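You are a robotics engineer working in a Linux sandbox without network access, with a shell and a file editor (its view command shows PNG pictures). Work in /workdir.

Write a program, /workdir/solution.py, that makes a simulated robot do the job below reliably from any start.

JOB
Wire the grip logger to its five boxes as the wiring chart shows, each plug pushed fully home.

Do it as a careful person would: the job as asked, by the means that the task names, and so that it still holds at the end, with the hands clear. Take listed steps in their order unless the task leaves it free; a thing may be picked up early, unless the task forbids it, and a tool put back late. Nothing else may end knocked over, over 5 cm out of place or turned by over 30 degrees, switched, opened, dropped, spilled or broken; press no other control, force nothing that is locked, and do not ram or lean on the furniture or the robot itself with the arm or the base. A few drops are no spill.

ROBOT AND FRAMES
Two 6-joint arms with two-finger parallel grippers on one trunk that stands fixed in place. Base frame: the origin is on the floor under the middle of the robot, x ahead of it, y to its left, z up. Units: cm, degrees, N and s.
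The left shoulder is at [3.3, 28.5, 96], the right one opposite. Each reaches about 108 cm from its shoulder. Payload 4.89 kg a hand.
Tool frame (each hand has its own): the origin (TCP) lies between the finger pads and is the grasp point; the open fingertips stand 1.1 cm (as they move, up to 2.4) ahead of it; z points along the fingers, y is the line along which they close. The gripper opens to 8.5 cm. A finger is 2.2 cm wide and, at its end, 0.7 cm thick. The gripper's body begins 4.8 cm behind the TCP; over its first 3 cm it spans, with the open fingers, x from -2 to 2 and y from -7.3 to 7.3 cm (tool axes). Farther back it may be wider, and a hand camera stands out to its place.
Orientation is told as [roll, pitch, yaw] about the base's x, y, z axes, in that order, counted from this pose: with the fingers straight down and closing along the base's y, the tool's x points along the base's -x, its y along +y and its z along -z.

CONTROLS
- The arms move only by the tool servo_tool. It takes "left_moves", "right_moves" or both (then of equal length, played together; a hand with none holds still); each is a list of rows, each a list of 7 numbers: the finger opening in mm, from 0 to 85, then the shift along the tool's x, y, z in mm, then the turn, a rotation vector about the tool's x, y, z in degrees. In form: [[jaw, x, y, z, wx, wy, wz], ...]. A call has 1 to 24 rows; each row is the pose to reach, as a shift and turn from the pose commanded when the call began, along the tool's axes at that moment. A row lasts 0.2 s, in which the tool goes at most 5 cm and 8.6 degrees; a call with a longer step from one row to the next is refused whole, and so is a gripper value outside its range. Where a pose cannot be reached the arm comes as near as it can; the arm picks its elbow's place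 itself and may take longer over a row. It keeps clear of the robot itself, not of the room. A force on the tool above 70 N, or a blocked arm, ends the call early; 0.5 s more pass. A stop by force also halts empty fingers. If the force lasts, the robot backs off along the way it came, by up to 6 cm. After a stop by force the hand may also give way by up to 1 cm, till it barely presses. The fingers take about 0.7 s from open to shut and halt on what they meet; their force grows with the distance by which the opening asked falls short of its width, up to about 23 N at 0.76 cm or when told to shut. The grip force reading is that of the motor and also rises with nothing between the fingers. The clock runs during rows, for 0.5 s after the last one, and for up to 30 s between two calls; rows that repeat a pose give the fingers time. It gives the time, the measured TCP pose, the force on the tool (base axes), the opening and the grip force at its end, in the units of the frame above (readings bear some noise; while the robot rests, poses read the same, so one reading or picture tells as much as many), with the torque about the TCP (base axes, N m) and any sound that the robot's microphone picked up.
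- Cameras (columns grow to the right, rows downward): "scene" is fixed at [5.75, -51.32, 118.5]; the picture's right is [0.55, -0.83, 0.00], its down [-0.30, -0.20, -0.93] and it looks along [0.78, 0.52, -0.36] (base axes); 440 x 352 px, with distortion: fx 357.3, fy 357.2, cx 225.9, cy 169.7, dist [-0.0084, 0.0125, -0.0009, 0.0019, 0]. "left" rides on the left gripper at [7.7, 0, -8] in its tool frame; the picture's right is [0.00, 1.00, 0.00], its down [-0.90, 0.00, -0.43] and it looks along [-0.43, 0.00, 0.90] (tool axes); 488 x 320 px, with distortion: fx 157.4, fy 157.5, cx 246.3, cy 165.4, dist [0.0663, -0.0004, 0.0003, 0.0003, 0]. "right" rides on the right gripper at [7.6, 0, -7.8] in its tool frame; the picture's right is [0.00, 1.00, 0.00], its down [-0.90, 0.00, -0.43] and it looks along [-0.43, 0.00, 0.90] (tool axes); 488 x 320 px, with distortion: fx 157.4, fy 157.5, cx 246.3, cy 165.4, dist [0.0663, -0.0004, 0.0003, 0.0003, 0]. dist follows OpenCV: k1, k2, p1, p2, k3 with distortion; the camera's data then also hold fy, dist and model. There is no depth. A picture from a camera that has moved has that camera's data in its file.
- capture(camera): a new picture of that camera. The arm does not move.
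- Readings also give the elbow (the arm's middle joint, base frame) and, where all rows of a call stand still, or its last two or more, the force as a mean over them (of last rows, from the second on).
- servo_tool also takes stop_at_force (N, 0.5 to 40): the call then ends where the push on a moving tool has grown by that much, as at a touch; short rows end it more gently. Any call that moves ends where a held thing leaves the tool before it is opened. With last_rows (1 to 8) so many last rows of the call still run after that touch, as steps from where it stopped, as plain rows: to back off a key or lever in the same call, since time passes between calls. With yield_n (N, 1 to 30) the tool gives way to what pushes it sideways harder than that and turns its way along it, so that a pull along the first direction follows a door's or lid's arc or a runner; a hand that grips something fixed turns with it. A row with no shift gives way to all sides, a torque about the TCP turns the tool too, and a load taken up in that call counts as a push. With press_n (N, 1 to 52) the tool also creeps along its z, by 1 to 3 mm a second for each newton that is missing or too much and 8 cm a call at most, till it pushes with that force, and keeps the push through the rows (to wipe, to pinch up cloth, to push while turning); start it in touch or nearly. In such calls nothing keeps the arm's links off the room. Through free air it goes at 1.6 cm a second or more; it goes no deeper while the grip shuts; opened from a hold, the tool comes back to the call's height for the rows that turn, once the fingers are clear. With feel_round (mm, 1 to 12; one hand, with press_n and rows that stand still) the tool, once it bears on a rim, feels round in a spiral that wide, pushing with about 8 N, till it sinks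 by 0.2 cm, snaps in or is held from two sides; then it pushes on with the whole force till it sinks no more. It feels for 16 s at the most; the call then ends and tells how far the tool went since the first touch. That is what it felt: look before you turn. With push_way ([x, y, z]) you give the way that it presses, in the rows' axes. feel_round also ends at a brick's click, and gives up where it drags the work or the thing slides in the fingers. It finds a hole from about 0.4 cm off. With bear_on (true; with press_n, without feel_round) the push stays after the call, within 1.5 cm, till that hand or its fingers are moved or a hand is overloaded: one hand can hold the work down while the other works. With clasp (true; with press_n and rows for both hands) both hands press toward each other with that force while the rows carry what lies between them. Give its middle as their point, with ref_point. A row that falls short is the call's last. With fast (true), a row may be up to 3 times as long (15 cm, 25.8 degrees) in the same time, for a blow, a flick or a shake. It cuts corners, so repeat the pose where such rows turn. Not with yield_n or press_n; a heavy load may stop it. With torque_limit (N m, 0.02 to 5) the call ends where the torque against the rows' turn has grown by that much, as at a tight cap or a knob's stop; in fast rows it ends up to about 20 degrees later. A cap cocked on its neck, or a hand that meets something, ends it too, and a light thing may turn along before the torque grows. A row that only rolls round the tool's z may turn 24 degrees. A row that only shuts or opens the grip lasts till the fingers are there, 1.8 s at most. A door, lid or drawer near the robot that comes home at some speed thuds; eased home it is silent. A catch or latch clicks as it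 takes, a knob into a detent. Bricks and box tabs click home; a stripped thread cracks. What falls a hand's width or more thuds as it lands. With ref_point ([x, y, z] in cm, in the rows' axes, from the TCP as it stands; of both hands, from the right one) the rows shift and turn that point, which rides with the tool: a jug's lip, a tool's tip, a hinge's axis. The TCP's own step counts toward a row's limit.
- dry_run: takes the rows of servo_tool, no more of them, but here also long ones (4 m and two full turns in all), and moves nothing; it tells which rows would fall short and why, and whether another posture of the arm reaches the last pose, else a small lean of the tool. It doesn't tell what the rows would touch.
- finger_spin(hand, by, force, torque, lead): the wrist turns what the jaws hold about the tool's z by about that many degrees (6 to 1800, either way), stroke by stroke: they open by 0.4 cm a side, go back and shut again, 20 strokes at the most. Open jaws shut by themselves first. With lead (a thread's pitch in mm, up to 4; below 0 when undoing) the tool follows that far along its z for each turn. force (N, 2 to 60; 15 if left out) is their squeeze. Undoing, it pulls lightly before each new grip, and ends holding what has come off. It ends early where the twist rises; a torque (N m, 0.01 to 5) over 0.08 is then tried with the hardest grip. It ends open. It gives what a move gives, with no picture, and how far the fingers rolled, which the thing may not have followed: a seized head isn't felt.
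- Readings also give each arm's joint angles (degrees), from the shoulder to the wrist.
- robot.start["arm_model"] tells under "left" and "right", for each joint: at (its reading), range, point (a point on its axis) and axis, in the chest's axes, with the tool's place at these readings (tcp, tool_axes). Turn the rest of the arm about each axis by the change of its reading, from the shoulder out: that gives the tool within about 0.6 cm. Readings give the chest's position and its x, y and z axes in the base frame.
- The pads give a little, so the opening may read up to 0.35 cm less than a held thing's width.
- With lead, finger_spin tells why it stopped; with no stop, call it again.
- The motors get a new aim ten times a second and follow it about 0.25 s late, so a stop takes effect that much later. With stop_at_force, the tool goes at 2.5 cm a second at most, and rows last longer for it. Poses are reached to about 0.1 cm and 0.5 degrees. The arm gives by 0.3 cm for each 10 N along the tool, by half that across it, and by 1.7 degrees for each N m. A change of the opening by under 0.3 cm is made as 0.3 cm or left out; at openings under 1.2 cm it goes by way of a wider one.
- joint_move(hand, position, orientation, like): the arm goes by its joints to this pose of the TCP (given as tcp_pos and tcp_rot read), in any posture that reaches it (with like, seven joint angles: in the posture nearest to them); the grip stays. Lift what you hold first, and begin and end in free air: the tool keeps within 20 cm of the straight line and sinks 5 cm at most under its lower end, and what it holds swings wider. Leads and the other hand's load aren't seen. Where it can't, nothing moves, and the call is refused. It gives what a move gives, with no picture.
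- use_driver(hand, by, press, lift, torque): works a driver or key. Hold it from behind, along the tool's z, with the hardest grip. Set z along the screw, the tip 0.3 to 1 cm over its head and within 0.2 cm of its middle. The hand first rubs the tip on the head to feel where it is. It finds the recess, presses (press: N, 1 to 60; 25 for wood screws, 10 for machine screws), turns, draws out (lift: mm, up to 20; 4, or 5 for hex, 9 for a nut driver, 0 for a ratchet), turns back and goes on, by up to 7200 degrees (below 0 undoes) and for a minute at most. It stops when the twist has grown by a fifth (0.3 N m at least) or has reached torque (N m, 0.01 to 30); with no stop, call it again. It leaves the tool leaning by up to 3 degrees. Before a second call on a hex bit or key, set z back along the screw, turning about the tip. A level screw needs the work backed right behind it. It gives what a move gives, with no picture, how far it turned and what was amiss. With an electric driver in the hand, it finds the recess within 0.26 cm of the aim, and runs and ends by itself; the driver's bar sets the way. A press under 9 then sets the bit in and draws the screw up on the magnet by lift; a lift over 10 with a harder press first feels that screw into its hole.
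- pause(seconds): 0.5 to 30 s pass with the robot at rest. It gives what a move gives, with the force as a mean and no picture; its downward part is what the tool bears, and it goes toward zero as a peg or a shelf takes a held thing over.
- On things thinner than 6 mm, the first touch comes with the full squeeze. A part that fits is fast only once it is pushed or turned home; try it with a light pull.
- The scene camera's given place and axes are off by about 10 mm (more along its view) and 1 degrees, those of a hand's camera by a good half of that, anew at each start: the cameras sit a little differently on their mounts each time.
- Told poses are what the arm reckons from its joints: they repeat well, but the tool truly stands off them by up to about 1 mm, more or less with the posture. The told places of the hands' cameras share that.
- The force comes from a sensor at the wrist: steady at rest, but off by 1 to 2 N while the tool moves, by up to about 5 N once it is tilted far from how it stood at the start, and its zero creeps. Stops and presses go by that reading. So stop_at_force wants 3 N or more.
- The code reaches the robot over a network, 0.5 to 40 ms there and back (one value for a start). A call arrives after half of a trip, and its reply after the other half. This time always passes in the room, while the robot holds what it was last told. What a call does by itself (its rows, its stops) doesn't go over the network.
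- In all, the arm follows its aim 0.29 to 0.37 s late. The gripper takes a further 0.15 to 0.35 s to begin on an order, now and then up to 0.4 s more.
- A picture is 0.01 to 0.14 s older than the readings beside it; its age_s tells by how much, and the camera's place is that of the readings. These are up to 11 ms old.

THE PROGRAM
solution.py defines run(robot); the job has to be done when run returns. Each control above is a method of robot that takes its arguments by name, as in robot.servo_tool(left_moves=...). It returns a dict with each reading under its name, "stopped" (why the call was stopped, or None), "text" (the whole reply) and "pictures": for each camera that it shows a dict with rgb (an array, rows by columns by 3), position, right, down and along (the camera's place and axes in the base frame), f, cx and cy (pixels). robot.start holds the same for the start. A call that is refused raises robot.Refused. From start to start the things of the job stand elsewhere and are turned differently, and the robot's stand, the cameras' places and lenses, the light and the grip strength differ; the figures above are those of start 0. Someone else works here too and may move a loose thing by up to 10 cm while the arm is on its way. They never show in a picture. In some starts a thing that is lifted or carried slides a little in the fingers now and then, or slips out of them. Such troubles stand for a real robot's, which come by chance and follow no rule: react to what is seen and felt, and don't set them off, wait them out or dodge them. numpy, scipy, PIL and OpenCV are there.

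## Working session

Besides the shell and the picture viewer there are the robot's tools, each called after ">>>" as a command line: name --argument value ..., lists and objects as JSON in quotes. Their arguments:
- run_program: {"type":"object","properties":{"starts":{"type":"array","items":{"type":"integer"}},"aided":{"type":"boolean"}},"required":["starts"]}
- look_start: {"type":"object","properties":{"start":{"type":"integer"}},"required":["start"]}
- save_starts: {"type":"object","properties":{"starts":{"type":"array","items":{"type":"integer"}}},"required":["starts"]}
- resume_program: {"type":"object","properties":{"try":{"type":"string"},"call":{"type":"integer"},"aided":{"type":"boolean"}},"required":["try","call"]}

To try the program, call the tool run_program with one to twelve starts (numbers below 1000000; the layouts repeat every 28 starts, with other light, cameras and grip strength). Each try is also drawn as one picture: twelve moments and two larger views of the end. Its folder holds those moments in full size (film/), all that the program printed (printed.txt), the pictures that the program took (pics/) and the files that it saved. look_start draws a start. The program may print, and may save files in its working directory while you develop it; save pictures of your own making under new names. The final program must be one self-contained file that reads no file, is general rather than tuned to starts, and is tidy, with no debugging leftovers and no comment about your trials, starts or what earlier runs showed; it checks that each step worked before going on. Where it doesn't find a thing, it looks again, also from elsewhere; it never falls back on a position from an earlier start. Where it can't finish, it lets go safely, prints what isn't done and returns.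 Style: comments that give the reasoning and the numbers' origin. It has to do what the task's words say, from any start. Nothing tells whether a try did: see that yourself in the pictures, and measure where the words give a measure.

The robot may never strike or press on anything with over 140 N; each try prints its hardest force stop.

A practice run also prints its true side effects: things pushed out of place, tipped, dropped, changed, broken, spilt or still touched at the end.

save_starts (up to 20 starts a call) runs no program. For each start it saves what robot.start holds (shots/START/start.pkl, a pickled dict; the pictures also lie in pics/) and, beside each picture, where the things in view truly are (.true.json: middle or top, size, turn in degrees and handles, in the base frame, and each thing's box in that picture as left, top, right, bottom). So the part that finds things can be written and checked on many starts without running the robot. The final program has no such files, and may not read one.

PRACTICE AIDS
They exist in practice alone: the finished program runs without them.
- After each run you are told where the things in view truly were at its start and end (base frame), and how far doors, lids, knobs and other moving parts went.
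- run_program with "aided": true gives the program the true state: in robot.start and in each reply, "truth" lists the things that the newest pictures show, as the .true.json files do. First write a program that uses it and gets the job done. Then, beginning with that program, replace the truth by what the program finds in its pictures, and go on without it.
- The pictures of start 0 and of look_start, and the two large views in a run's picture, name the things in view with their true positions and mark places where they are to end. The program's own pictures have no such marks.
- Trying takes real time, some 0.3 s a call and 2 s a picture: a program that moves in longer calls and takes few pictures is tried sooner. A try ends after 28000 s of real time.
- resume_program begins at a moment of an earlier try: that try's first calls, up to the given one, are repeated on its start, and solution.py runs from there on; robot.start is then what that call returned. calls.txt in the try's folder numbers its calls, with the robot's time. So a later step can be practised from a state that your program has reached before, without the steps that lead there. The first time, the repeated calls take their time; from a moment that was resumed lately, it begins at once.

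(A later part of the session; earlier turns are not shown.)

View /workdir/view/m0.png

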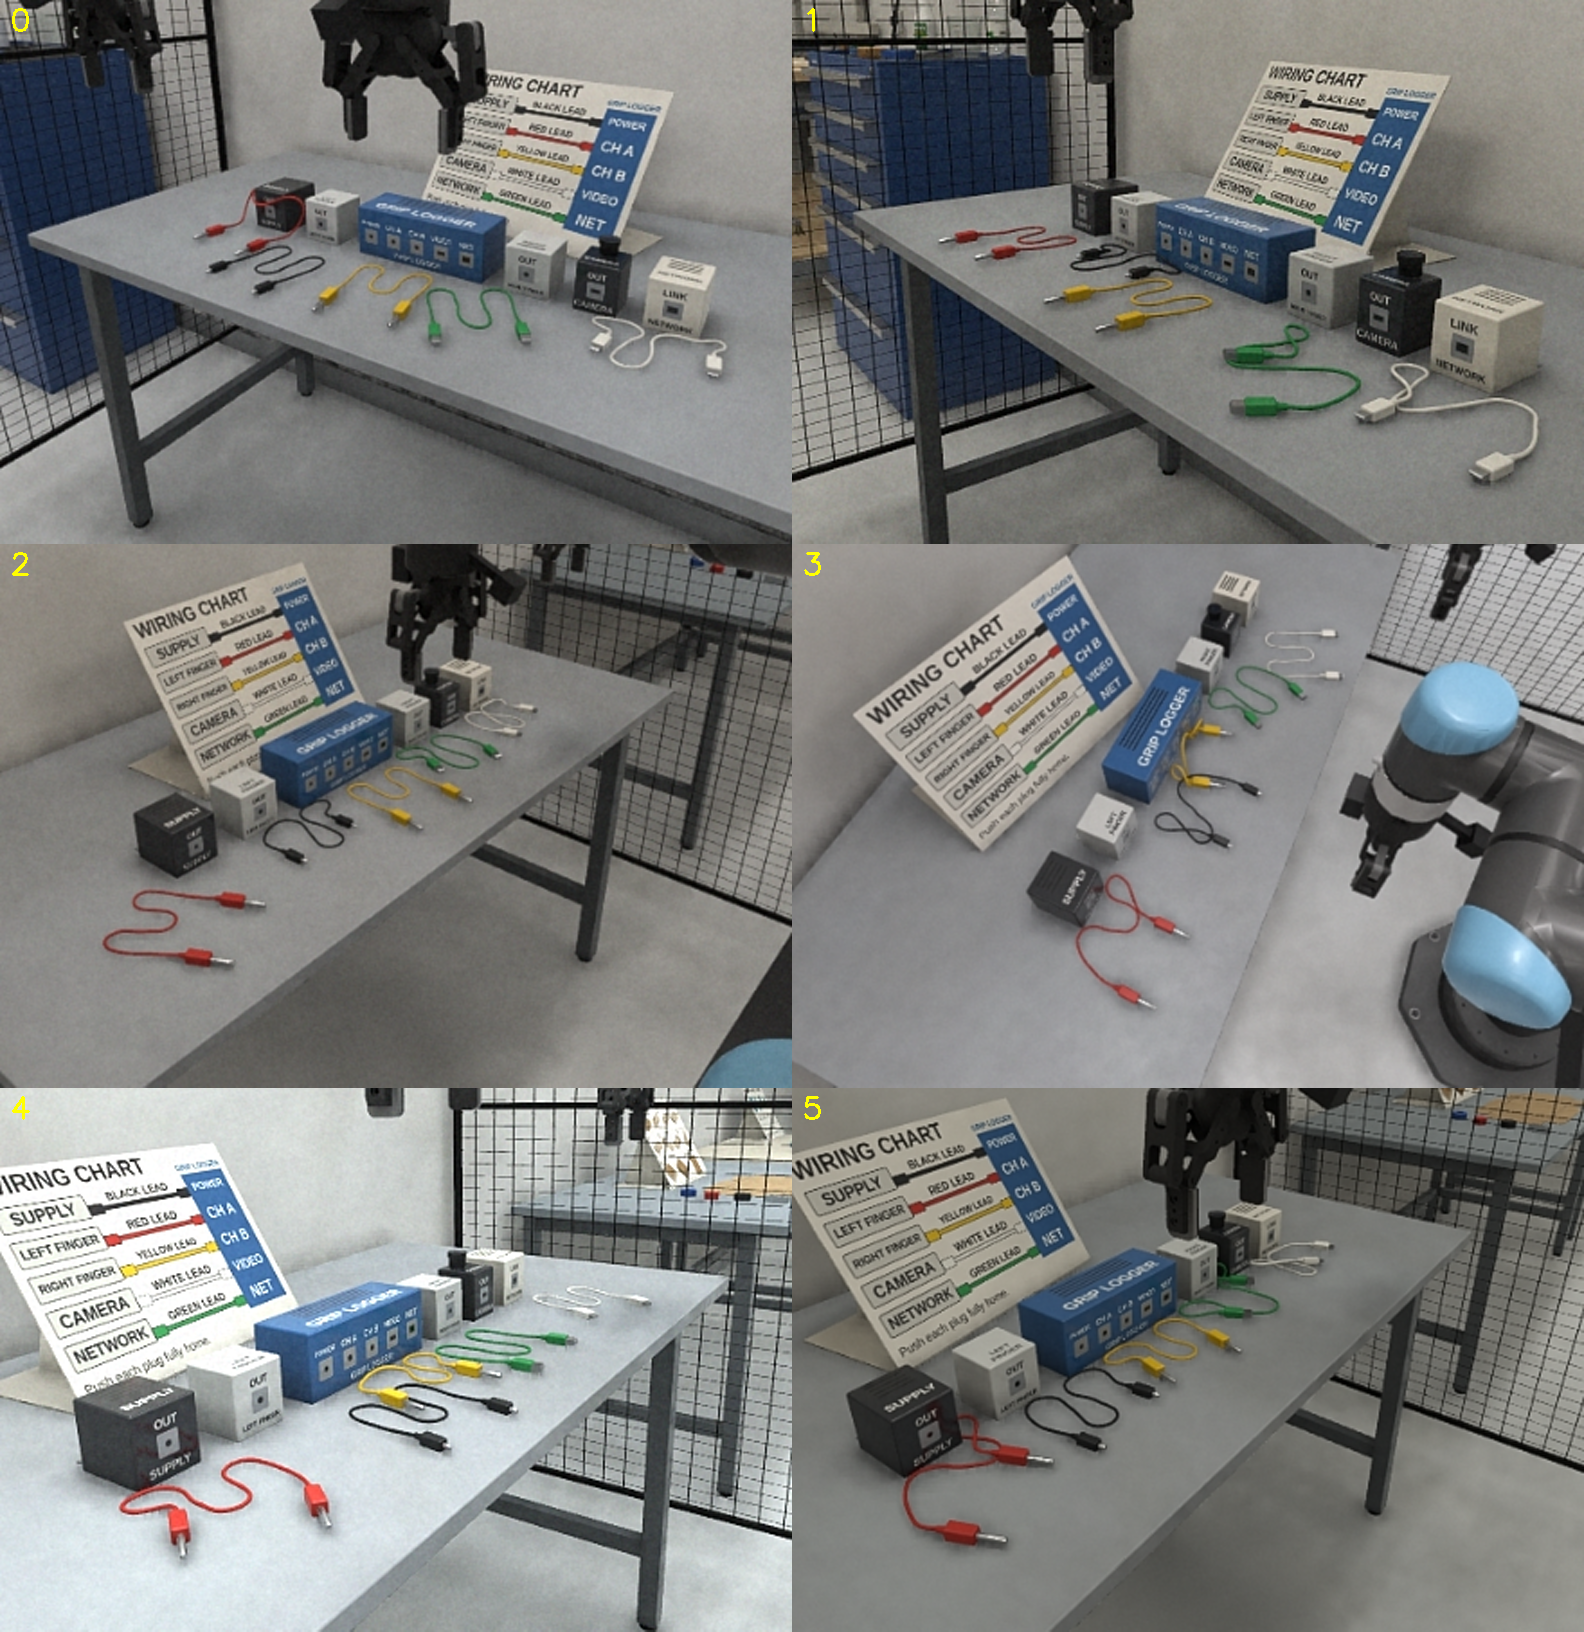

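View /workdir/view/m6.png

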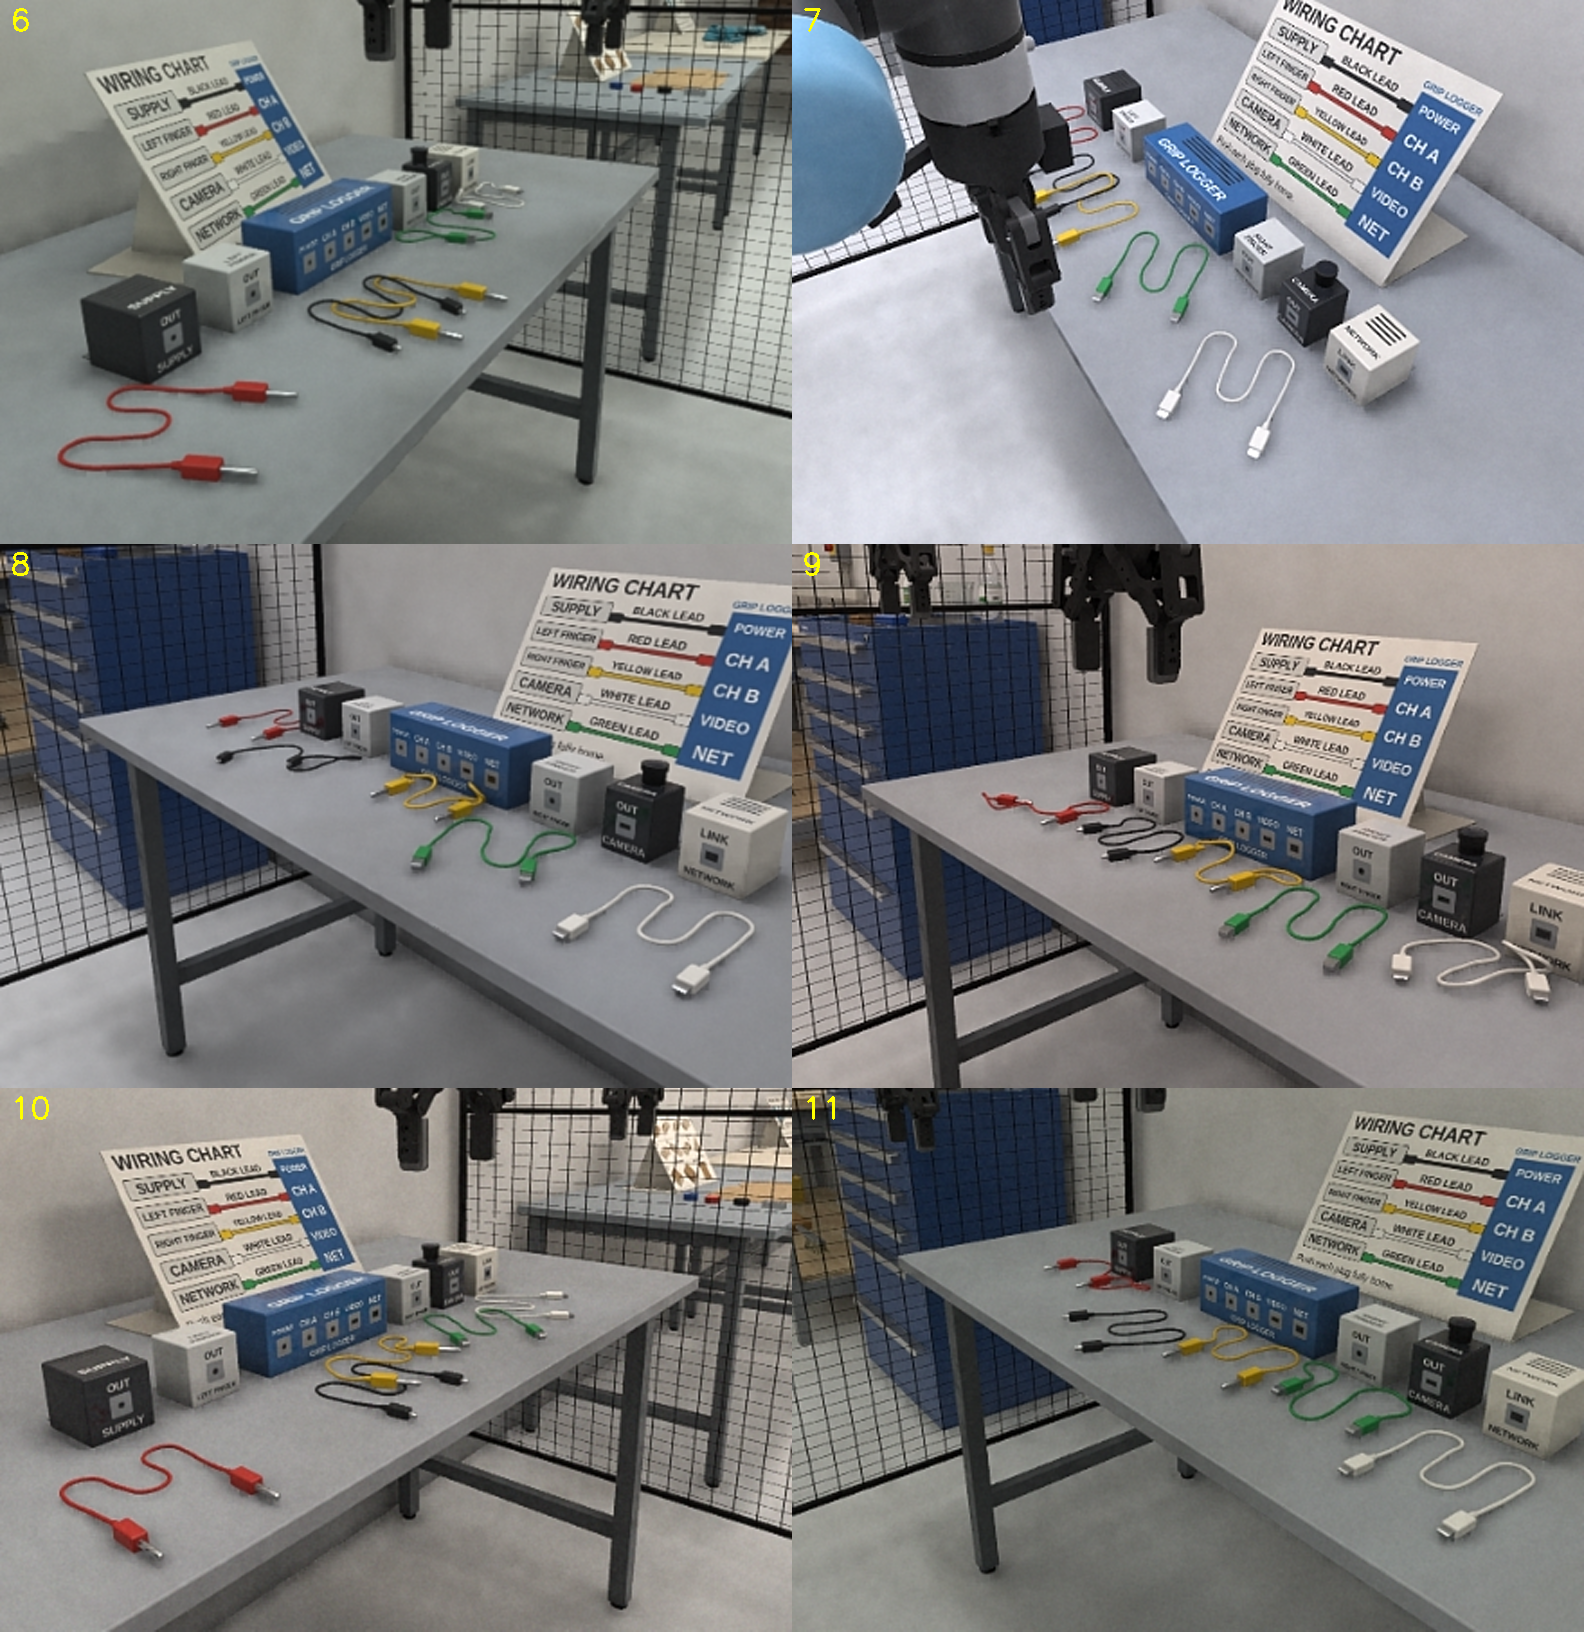

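```bash
cd /workdir; python3 -c "
import json,glob,pickle
for s in range(28):
    T={}
    for c in ('scene','left','right'):
        for t in json.load(open(f'shots/{s}/pics/000_{c}.true.json'))['things']:
            T[(t['name'],tuple(t['centre']))]=t
    d=pickle.load(open(f'shots/{s}/start.pkl','rb'))
    print(s,d['chest position'],d['left_tcp_pos'],d['right_tcp_pos'],d['pictures']['scene']['position'], set(k[0] for k in T if 'plug' not in k[0] and 'lead' not in k[0]))
    print('   ',' '.join('%s(%.0f,%.0f,%.1f|%.0f,%.0f)'%(k[0][0],*t['centre'],t['yaw'],t['tilt']) for k,t in sorted(T.items()) if 'plug' in k[0]))
"
python3 -c "
import cv2, numpy as np
ims=[]
for s in range(12,28):
    im=cv2.imread(f'/workdir/shots/{s}/pics/000_scene.png')
    cv2.putText(im,str(s),(10,30),0,1,(0,255,255),2)
    ims.append(im)
cv2.imwrite(f'/workdir/view/a.png',np.vstack([np.hstack(ims[i:i+4]) for i in (0,4,8,12)]))
"
```

```text
0 [0.0, 0.01, 95.99] [52.81, 18.87, 106.46] [51.77, -21.55, 105.29] [  5.75 -51.32 118.5 ] set()
    b(68,13,74.6|83,90) b(69,24,74.6|83,90) g(70,-15,74.6|124,90) g(76,-24,74.6|124,90) r(77,25,74.7|84,90) r(78,36,74.7|84,90) w(79,-34,74.5|84,90) w(81,-47,74.5|97,90) y(69,3,74.7|101,90) y(71,-8,74.7|101,90)
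1 [-0.01, 0.01, 95.99] [52.91, 18.6, 111.92] [54.31, -28.89, 104.05] [ 22.27 -85.76 107.76] set()
    b(80,11,74.6|94,90) b(81,-0,74.6|94,90) g(67,-38,74.6|54,90) g(74,-30,74.7|57,93) r(68,30,74.7|94,90) r(69,19,74.7|94,90) w(75,-56,74.5|86,90) w(75,-45,74.6|86,88) y(68,-3,74.7|91,90) y(68,-14,74.7|91,90)
2 [-0.0, 0.0, 95.99] [54.37, 13.68, 110.11] [64.93, -32.9, 108.08] [  3.09  84.12 144.33] set()
    b(78,14,74.6|94,90) b(78,3,74.6|94,90) g(74,-30,74.6|66,90) g(79,-20,74.6|66,90) r(70,37,74.7|118,90) r(76,26,74.7|118,90) w(76,-39,74.5|107,90) w(79,-50,74.5|107,90) y(70,-14,74.7|84,90) y(71,-3,74.7|84,90)
3 [0.01, 0.0, 96.0] [51.79, 21.5, 101.91] [53.25, -17.56, 108.62] [ 59.5   54.56 166.04] set()
    b(71,5,74.6|84,90) b(72,16,74.7|86,89) g(71,-20,74.6|61,90) g(77,-10,74.6|61,90) r(74,33,74.7|88,90) r(74,44,74.7|88,90) w(66,-26,74.5|111,90) w(70,-37,74.5|111,90) y(79,7,74.8|103,90) y(82,-4,74.7|103,90)
4 [-0.0, 0.01, 96.01] [57.98, 23.61, 108.26] [67.06, -39.1, 101.47] [ 29.89  66.66 109.12] set()
    b(68,-5,74.6|83,90) b(69,6,74.6|83,90) g(71,-18,74.6|92,90) g(72,-29,74.6|92,90) r(71,22,74.7|54,90) r(77,31,74.7|54,90) w(69,-54,74.5|66,90) w(74,-43,74.5|66,90) y(75,-13,74.7|88,90) y(78,-0,74.7|81,90)
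5 [0.01, 0.0, 96.01] [56.69, 19.62, 106.67] [63.23, -24.93, 109.96] [ 28.19  59.93 125.  ] set()
    b(75,18,74.6|98,90) b(76,6,74.6|98,90) g(79,-17,74.6|120,90) g(84,-27,74.7|121,89) r(74,34,74.7|114,90) r(79,24,74.8|114,90) w(79,-41,74.8|134,88) w(80,-49,74.5|108,90) y(75,-9,74.7|77,90) y(78,2,74.7|77,90)
6 [0.03, 0.01, 96.02] [61.94, 24.67, 106.85] [60.53, -25.23, 102.14] [ 32.66  77.23 111.86] set()
    b(68,4,74.6|68,90) b(70,16,74.6|78,90) g(78,-17,74.6|101,90) g(80,-28,74.6|101,90) r(71,40,74.7|111,90) r(75,30,74.7|111,90) w(80,-44,74.5|81,90) w(82,-33,74.5|81,90) y(67,-0,74.7|88,90) y(67,11,74.7|91,90)
7 [0.0, -0.0, 95.98] [64.55, 29.76, 106.44] [53.93, -27.78, 106.03] [ 48.05 -65.71 142.58] set()
    b(68,25,74.6|96,90) b(69,14,74.7|95,88) g(69,-6,74.6|129,90) g(76,-15,74.6|129,90) r(71,32,74.7|80,90) r(73,44,74.7|80,90) w(68,-27,74.5|123,90) w(74,-36,74.5|122,90) y(68,18,74.8|95,89) y(68,6,74.7|91,90)
8 [0.01, 0.01, 96.0] [54.24, 14.33, 108.11] [57.16, -25.28, 112.04] [ 18.05 -73.15 110.65] set()
    b(70,27,74.6|121,90) b(76,18,75.0|119,95) g(69,-17,74.6|123,90) g(75,-27,74.6|123,90) r(78,44,74.7|100,90) r(80,33,74.7|100,90) w(70,-37,74.5|94,90) w(70,-48,74.5|94,90) y(80,1,74.7|94,90) y(80,-11,74.7|93,90)
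9 [-0.0, -0.02, 95.99] [55.54, 28.87, 105.67] [53.41, -17.04, 103.15] [ 20.23 -63.17 109.23] set()
    b(74,13,74.6|73,90) b(77,24,74.6|73,90) g(71,-11,74.6|103,90) g(74,-22,74.6|103,90) r(75,43,74.7|-153,90) r(76,30,74.7|95,90) w(77,-27,74.5|121,90) w(82,-37,74.6|121,89) y(78,-4,74.7|85,90) y(79,8,74.7|85,90)
10 [-0.0, -0.0, 96.01] [52.92, 18.44, 104.0] [59.1, -32.35, 102.94] [ 19.78  66.41 108.49] set()
    b(67,8,74.6|95,90) b(68,-3,74.6|95,90) g(69,-25,74.7|57,88) g(75,-16,74.6|60,90) r(67,29,74.7|87,90) r(68,40,74.7|87,90) w(70,-34,74.5|125,90) w(76,-44,74.5|120,90) y(73,2,74.7|114,90) y(76,-10,74.7|120,90)
11 [-0.02, 0.01, 95.99] [51.19, 22.94, 101.36] [52.32, -20.15, 109.68] [ 20.16 -68.06 114.15] set()
    b(66,7,74.6|67,90) b(70,18,74.6|67,90) g(77,-29,74.6|87,90) g(78,-17,74.6|87,90) r(80,29,74.7|88,90) r(81,40,74.7|88,90) w(70,-44,74.5|86,90) w(71,-33,74.5|86,90) y(75,-13,74.7|90,90) y(75,-1,74.7|90,90)
12 [-0.0, -0.0, 96.0] [54.38, 13.51, 107.99] [64.51, -43.63, 111.45] [ 24.68  59.42 120.21] set()
    b(71,3,74.6|76,90) b(74,14,74.6|76,90) g(67,-32,74.6|53,90) g(75,-20,74.6|42,90) r(72,32,74.7|97,90) r(73,21,74.7|97,90) w(77,-38,74.5|110,90) w(81,-49,74.5|110,90) y(67,-14,74.7|68,90) y(71,-3,74.7|68,90)
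13 [-0.02, -0.0, 96.01] [59.94, 16.45, 108.54] [67.29, -33.2, 108.78] [ 24.77 -79.26 110.2 ] set()
    b(71,-3,74.6|84,90) b(72,8,74.7|84,90) g(69,-32,74.6|81,90) g(70,-21,74.6|81,90) r(75,28,74.7|80,90) r(77,39,74.7|80,90) w(69,-48,74.5|76,90) w(72,-37,74.5|76,90) y(78,3,74.7|107,90) y(82,-8,74.7|107,90)
14 [0.01, 0.01, 96.0] [53.01, 18.39, 111.3] [59.13, -26.0, 103.89] [ 23.9   61.11 130.05] set()
    b(68,9,74.6|63,90) b(73,19,74.6|63,90) g(70,-17,74.6|96,90) g(71,-28,74.6|96,90) r(71,28,74.7|86,90) r(72,39,74.7|86,90) w(81,-35,74.5|91,90) w(81,-46,74.5|91,90) y(70,-1,74.7|111,90) y(74,-11,74.7|111,90)
15 [0.01, -0.01, 95.99] [60.13, 20.62, 110.75] [53.04, -18.03, 110.03] [  6.78 -80.13 158.66] set()
    b(68,17,74.6|89,90) b(69,28,74.6|89,90) g(66,-22,74.6|82,90) g(67,-11,74.6|82,90) r(71,35,74.7|58,90) r(77,45,74.7|58,90) w(81,-33,74.8|131,87) w(86,-43,74.5|113,90) y(73,-5,74.7|70,90) y(77,6,74.7|70,90)
16 [0.02, -0.0, 96.0] [52.91, 32.91, 105.54] [54.04, -15.0, 104.18] [ 18.31  71.59 107.09] set()
    b(66,28,74.6|94,90) b(67,17,74.6|94,90) g(67,-17,74.7|71,88) g(70,-6,74.6|72,90) r(76,47,74.7|108,90) r(77,36,74.8|105,90) w(66,-24,74.5|128,90) w(73,-33,74.5|128,90) y(78,9,74.7|92,90) y(78,-2,74.7|92,90)
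17 [-0.01, -0.01, 96.0] [53.02, 18.13, 109.41] [61.97, -36.42, 103.21] [ 13.84 -72.14 111.46] set()
    b(76,19,74.6|108,90) b(80,8,74.6|108,90) g(68,-17,74.6|112,90) g(72,-28,74.6|112,90) r(75,44,74.7|108,90) r(78,33,74.7|108,90) w(77,-43,74.6|118,89) w(83,-53,74.5|117,90) y(69,-0,74.7|104,90) y(72,-11,74.7|104,90)
18 [0.01, -0.01, 96.02] [61.28, 23.39, 105.08] [57.29, -37.28, 106.91] [ 18.2   19.72 150.52] set()
    b(68,11,74.6|109,90) b(72,-0,74.6|109,90) g(69,-21,74.6|113,90) g(73,-31,74.6|113,90) r(72,28,74.7|95,90) r(73,17,74.7|94,90) w(77,-44,75.0|113,93) w(83,-55,74.5|116,90) y(75,-13,74.7|67,90) y(80,-3,74.7|67,90)
19 [0.0, 0.0, 95.98] [54.28, 13.94, 104.43] [56.13, -29.23, 104.31] [ 28.23  62.36 126.98] set()
    b(68,18,74.6|116,90) b(73,8,74.6|116,90) g(80,-17,74.6|106,90) g(83,-28,74.6|106,90) r(79,34,74.9|104,82) r(82,23,74.7|80,90) w(66,-31,74.5|94,90) w(67,-42,74.5|94,90) y(69,-9,74.7|64,90) y(74,1,74.7|64,90)
20 [-0.03, -0.01, 96.0] [51.85, 21.41, 111.71] [68.92, -30.85, 102.22] [ 25.19 -68.48 115.43] set()
    b(75,18,74.6|88,90) b(76,30,74.6|88,90) g(76,-7,74.6|118,90) g(82,-17,74.6|118,90) r(68,34,74.7|79,90) r(70,46,74.7|79,90) w(74,-26,74.5|113,90) w(80,-38,74.5|121,90) y(68,11,74.7|96,90) y(70,0,74.7|96,90)
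21 [-0.01, 0.01, 96.01] [60.16, 16.18, 107.57] [66.17, -35.81, 104.2] [ 23.86  61.9  119.2 ] set()
    b(65,11,74.6|91,90) b(66,-0,74.6|91,90) g(77,-16,74.6|121,90) g(83,-26,74.6|121,90) r(68,36,74.7|96,90) r(69,25,74.7|96,90) w(74,-31,74.5|107,90) w(77,-42,74.5|107,90) y(67,-8,74.7|82,90) y(68,3,74.7|82,90)
22 [-0.0, 0.01, 95.99] [52.1, 20.64, 110.62] [64.49, -34.21, 104.84] [ 23.75 -78.58 109.34] set()
    b(71,15,74.6|119,90) b(77,5,74.6|119,90) g(72,-19,74.6|91,90) g(73,-31,74.6|90,90) r(76,34,74.7|59,90) r(82,44,74.7|59,90) w(68,-48,74.5|69,90) w(72,-37,74.5|69,90) y(75,-0,74.7|95,90) y(76,-12,74.7|95,90)
23 [0.01, -0.01, 96.0] [53.66, 16.04, 108.08] [54.51, -29.33, 102.98] [ 33.05  61.63 120.47] set()
    b(70,-7,74.6|88,90) b(70,4,75.1|87,90) g(67,-33,74.6|86,90) g(68,-22,74.6|86,90) r(71,18,74.7|87,90) r(72,30,74.7|87,90) w(67,-38,74.5|105,90) w(70,-49,74.5|105,90) y(74,-12,74.7|58,90) y(80,-2,74.7|58,90)
24 [-0.01, -0.02, 95.99] [51.93, 20.87, 111.65] [51.93, -21.12, 103.03] [ 24.87  77.87 117.01] set()
    b(68,4,74.6|62,90) b(72,18,74.9|41,83) g(68,-19,74.6|79,90) g(71,-8,74.6|79,90) r(79,50,74.7|90,90) r(80,39,74.7|90,90) w(74,-35,74.5|91,90) w(74,-46,74.5|91,90) y(78,-4,74.7|76,90) y(81,7,74.7|76,90)
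25 [-0.01, -0.0, 96.0] [57.14, 31.62, 110.04] [53.66, -16.04, 111.75] [ 18.64  72.93 115.04] set()
    b(67,17,74.6|96,90) b(68,5,74.6|96,90) g(72,-10,74.6|96,90) g(73,-22,74.6|96,90) r(68,46,74.7|108,90) r(72,35,74.7|108,90) w(69,-29,74.5|122,90) w(75,-38,74.5|122,90) y(74,-4,74.7|82,90) y(76,7,74.7|82,90)
26 [0.01, 0.01, 95.99] [55.38, 8.37, 104.87] [61.22, -45.84, 103.65] [ 21.41 -82.65 111.1 ] set()
    b(69,-13,74.6|85,90) b(70,-2,74.6|85,90) g(69,-27,74.6|117,90) g(74,-37,74.6|117,90) r(75,23,74.7|97,90) r(76,12,74.7|97,90) w(70,-56,74.5|84,90) w(71,-44,74.5|84,90) y(77,-8,74.7|106,90) y(80,-19,74.7|106,90)
27 [-0.01, 0.01, 96.01] [56.73, 24.48, 104.86] [68.24, -40.03, 107.37] [ 49.76  20.24 181.65] set()
    b(71,14,74.6|81,90) b(72,26,74.6|81,90) g(71,-4,74.6|103,90) g(73,-15,74.6|102,90) r(76,44,74.7|119,90) r(81,34,74.7|118,90) w(66,-36,74.5|115,90) w(70,-46,74.5|115,90) y(75,2,74.7|115,90) y(80,-8,74.7|114,90)
```

View /workdir/view/a.png

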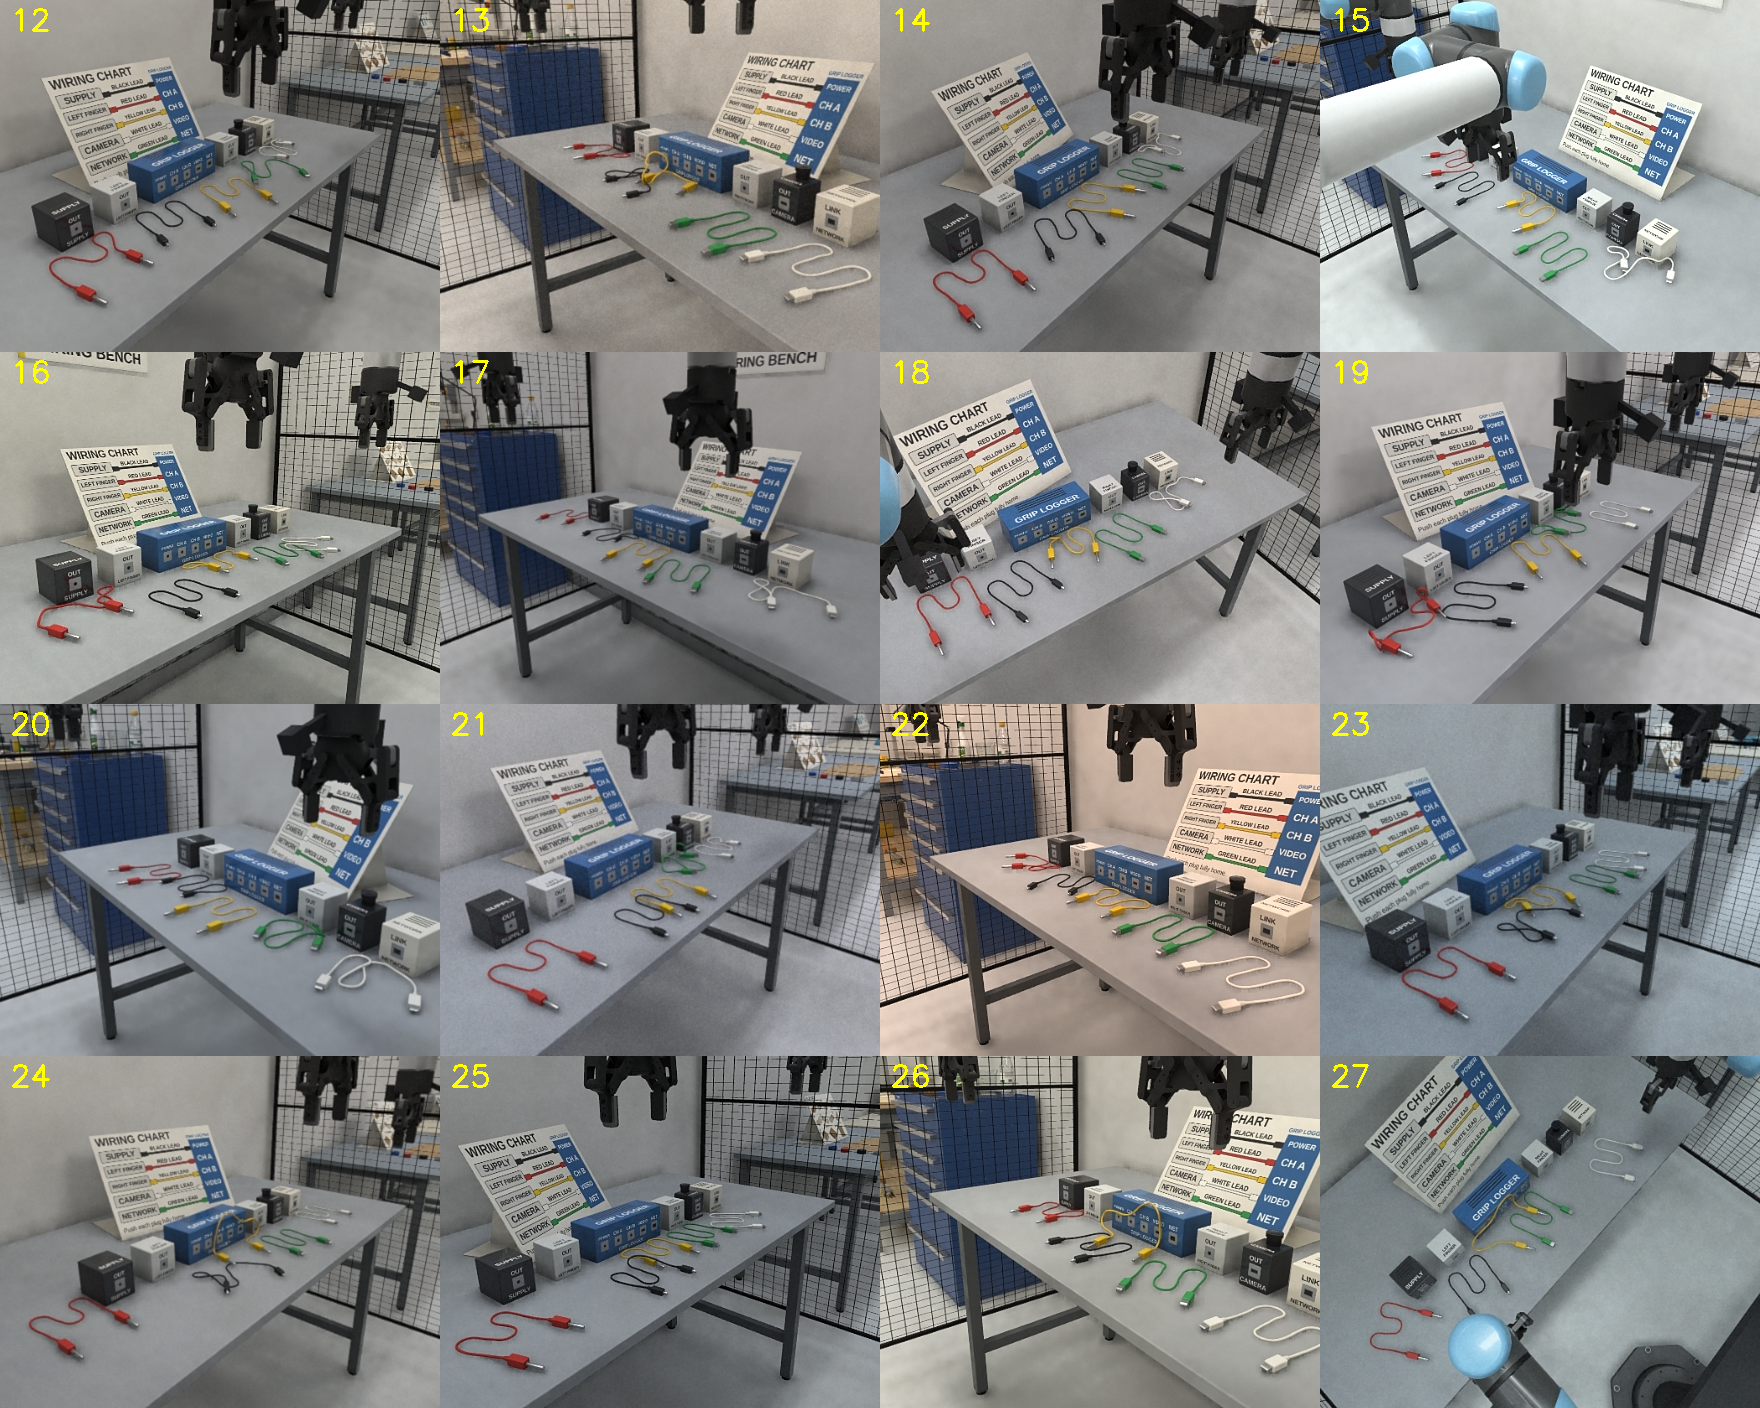

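```bash
cd /workdir; mkdir -p dev; cat > dev/base.py <<'EOF'
import math, pickle
import numpy as np, cv2
from scipy.spatial.transform import Rotation as Rot

R0 = np.diag([-1.0, 1.0, -1.0])
def rpy(r, p, y):
    return Rot.from_euler('xyz', [r, p, y], degrees=True).as_matrix() @ R0

class Bot:
    def __init__(s, robot):
        s.r = robot; s.last = robot.start; s.jaw = {'left': 85, 'right': 85}; s.log = []
    def pose(s, h):
        return np.array(s.last[h + '_tcp_pos'], float), rpy(*s.last[h + '_tcp_rot'])
    def move(s, h, p, R=None, jaw=None, step=4.0, turn=8.0, hold=0, **kw):
        if jaw is not None: s.jaw[h] = jaw
        while True:
            p0, Rr = s.pose(h)
            Rt = Rr if R is None else R
            d = Rr.T @ (np.array(p, float) - p0); w = Rot.from_matrix(Rr.T @ Rt).as_rotvec(degrees=True)
            n = max(1, int(math.ceil(max(np.linalg.norm(d) / step, np.linalg.norm(w) / turn))))
            m = min(n, 24)
            rows = [[s.jaw[h], *(d * 10 * k / n), *(w * k / n)] for k in range(1, m + 1)]
            rows += [rows[-1]] * min(hold, 24 - m)
            s.last = s.r.servo_tool(**{h + '_moves': [[float(v) for v in r] for r in rows]}, **kw)
            if s.last['stopped']: print('STOP', s.last['stopped'])
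            if n <= 24 or s.last['stopped']: return s.last
    def cap(s, c, tag=''):
        r = s.r.capture(camera=c)
        p = dict(r['pictures'][c]); p['cam'] = c; p['tag'] = tag
        for k in r:
            if k not in ('pictures',): p['r_' + k] = r[k]
        s.log.append(p)
        return p
    def save(s, name='log.pkl'):
        pickle.dump(s.log, open(name, 'wb'))
EOF
cat dev/base.py > solution.py; cat >> solution.py <<'EOF'

def run(robot):
    import time, os
    print(os.getcwd(), os.listdir('.'))
    b = Bot(robot)
    t=time.time()
    r = b.move('left', [70, 22, 92], rpy(0, -30, 0))
    print(time.time()-t, r.keys(), list(r.get('pictures', {}).keys())); print(r['text'])
    t=time.time()
    p = b.cap('left'); print(time.time()-t, p.keys())
    b.move('right', [65, -45, 100], rpy(0, -20, 0))
    for y in (30, 15, 0):
        b.move('left', [80, y, 86], rpy(0, -35, 0)); b.cap('left')
    b.move('left', [72, 0, 92], rpy(0, 0, 0)); b.cap('left')
    b.move('left', [65, 30, 100], rpy(0, 0, 0)); b.cap('left')
    for y in (-40, -25, -10):
        b.move('right', [80, y, 86], rpy(0, -35, 0)); b.cap('right')
    b.cap('scene')
    print(robot.dry_run(right_moves=[[85, -100, 0, 0, 0, 30, 0]]))
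    b.save()
EOF
```

```text
(no output)
```

>>> run_program --starts '[0]'

```text
start 0: the program ran to its end; ended at 18 s after 21 calls; force stops 0; side effects: none; picture: runs/004_start0/film.png
truly, at the start (base frame, cm): black lead middle [76.2, 17.5, 74.2]; black plug middle [67.5, 12.8, 74.6], turned 83.0 degrees; black plug middle [68.9, 24.2, 74.6], turned 83.0 degrees; red lead middle [86.4, 30.6, 77.6]; red plug middle [77.2, 25.2, 74.7], turned 84.0 degrees; red plug middle [78.3, 36.5, 74.7], turned 84.0 degrees; yellow lead middle [79.4, -1.2, 74.3]; yellow plug middle [71.3, -8.5, 74.7], turned 101.0 degrees; yellow plug middle [69.2, 2.7, 74.7], turned 101.0 degrees; white lead middle [82.8, -38.5, 74.2]; white plug middle [81.0, -46.6, 74.5], turned 97.0 degrees; white plug middle [79.1, -33.9, 74.5], turned 84.0 degrees; green lead middle [79.3, -15.4, 74.2]; green plug middle [76.0, -24.5, 74.6], turned 124.0 degrees; green plug middle [69.6, -15.1, 74.6], turned 124.0 degrees
truly, at the end (base frame, cm): black lead middle [76.2, 17.5, 74.2]; black plug middle [67.5, 12.8, 74.6], turned 83.0 degrees; black plug middle [68.9, 24.2, 74.6], turned 83.0 degrees; red lead middle [86.4, 30.6, 77.6]; red plug middle [77.2, 25.2, 74.7], turned 84.0 degrees; red plug middle [78.3, 36.5, 74.7], turned 84.0 degrees; yellow lead middle [79.4, -1.2, 74.3]; yellow plug middle [71.3, -8.5, 74.7], turned 101.0 degrees; yellow plug middle [69.2, 2.7, 74.7], turned 101.0 degrees; white lead middle [82.8, -38.5, 74.2]; white plug middle [81.0, -46.6, 74.5], turned 97.0 degrees; white plug middle [79.1, -33.9, 74.5], turned 84.0 degrees; green lead middle [79.3, -15.4, 74.2]; green plug middle [76.0, -24.5, 74.6], turned 124.0 degrees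; green plug middle [69.6, -15.1, 74.6], turned 124.0 degrees; wiring chart middle [115.7, -10.2, 87.3], turned -103.0 degrees
/workdir/runs/004_start0 ['.link', 'solution.py', 'printed.txt', 'pics']
1.5206847190856934 dict_keys(['stopped', 'text', 'clock', 'left_tcp_pos', 'left_tcp_rot', 'left_contact_force', 'left_wrist_torque', 'left_width', 'left_finger_force', 'left_joint angles', 'left_elbow', 'right_tcp_pos', 'right_tcp_rot', 'right_contact_force', 'right_wrist_torque', 'right_width', 'right_finger_force', 'right_joint angles', 'right_elbow', "left joints allow a turn about the tool's z of", 'chest position', 'chest axes', 'pictures']) []
clock: 2.0
left_tcp_pos: [69.99, 22.06, 92.02]
left_tcp_rot: [0.1, -29.9, -0.1]
left_contact_force: [0.0, -1.0, 0.9]
left_wrist_torque: [0.13, 0.08, 0.13]
left_width: 8.52
left_finger_force: 0.1
left_joint angles: [7.1, 23.4, 0.0, 110.1, 163.2, 93.6, 6.1]
left_elbow: [22.6, 39.2, 134.99]
right_tcp_pos: [51.78, -21.54, 105.29]
right_tcp_rot: [0.0, -0.1, -0.1]
right_contact_force: [0.1, 0.4, 0.0]
right_wrist_torque: [-0.04, 0.02, -0.02]
right_width: 8.52
right_finger_force: 0.1
right_joint angles: [8.6, 0.2, 0.0, 103.1, 103.3, 90.1, 8.7]
right_elbow: [6.0, -41.3, 138.49]
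left joints allow a turn about the tool's z of: [180.0, -160.0]
chest position: [0.01, 0.01, 95.99]
chest axes: [[1.0, 0.0, -0.0001], [0.0, 1.0, 0.0], [0.0001, 0.0, 1.0]]
1.2985641956329346 dict_keys(['position', 'right', 'down', 'along', 'f', 'cx', 'cy', 'fy', 'dist', 'model', 'age_s', 'rgb', 'cam', 'tag', 'r_stopped', 'r_text', 'r_taken'])
{'stopped': None, 'text': 'every row is in reach', 'every row is in reach': '', 'pictures': {}}
```

```bash
cd /workdir; ls runs runs/*/ runs/*/pics
```

```text
runs:
002_start1
004_start0

runs/002_start1/:
pics

runs/002_start1/pics:
000_left.json
000_left.png
000_right.json
000_right.png
000_scene.json
000_scene.png

runs/004_start0/:
calls.txt
film
film.png
log.pkl
pics
printed.txt
solution.py

runs/004_start0/pics:
000_left.json
000_left.png
000_right.json
000_right.png
000_scene.json
000_scene.png
002_left.json
002_left.png
006_left.json
006_left.png
008_left.json
008_left.png
010_left.json
010_left.png
012_left.json
012_left.png
015_left.json
015_left.png
017_right.json
017_right.png
019_right.json
019_right.png
021_right.json
021_right.png
022_scene.json
022_scene.png
```

```bash
cd /workdir; cat > dev/mont.py <<'EOF'
import sys, cv2, numpy as np, os
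# mont.py out cols scale files... (hand pictures are turned upright)
out, cols, sc = sys.argv[1], int(sys.argv[2]), float(sys.argv[3])
ims=[]
for f in sys.argv[4:]:
    im=cv2.imread(f)
    if ('left' in f or 'right' in f) and im.shape[:2]==(320,488): im=im[::-1,::-1].copy()
    im=cv2.resize(im,None,fx=sc,fy=sc,interpolation=cv2.INTER_CUBIC)
    cv2.putText(im,os.path.basename(f)[:-4],(5,16),0,0.55,(0,255,255),1)
    ims.append(im)
H=max(i.shape[0] for i in ims); W=max(i.shape[1] for i in ims)
ims=[cv2.copyMakeBorder(i,0,H-i.shape[0],0,W-i.shape[1],0) for i in ims]
while len(ims)%cols: ims.append(np.zeros_like(ims[0]))
cv2.imwrite(out,np.vstack([np.hstack(ims[i:i+cols]) for i in range(0,len(ims),cols)]))
EOF
P=runs/004_start0/pics; python3 dev/mont.py view/a.png 2 1.8 $P/002_left.png $P/006_left.png $P/010_left.png $P/012_left.png $P/017_right.png $P/021_right.png; cat runs/004_start0/calls.txt
```

```text
1 2.0 s servo_tool
2 2.0 s capture
3 4.2 s servo_tool
4 5.7 s servo_tool
5 5.7 s capture
6 7.2 s servo_tool
7 7.2 s capture
8 8.7 s servo_tool
9 8.7 s capture
10 10.4 s servo_tool
11 10.5 s capture
12 12.8 s servo_tool
13 12.8 s capture
14 14.7 s servo_tool
15 14.7 s capture
16 16.2 s servo_tool
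17 16.2 s capture
18 17.8 s servo_tool
19 17.8 s capture
20 17.8 s capture
21 17.8 s dry_run
```

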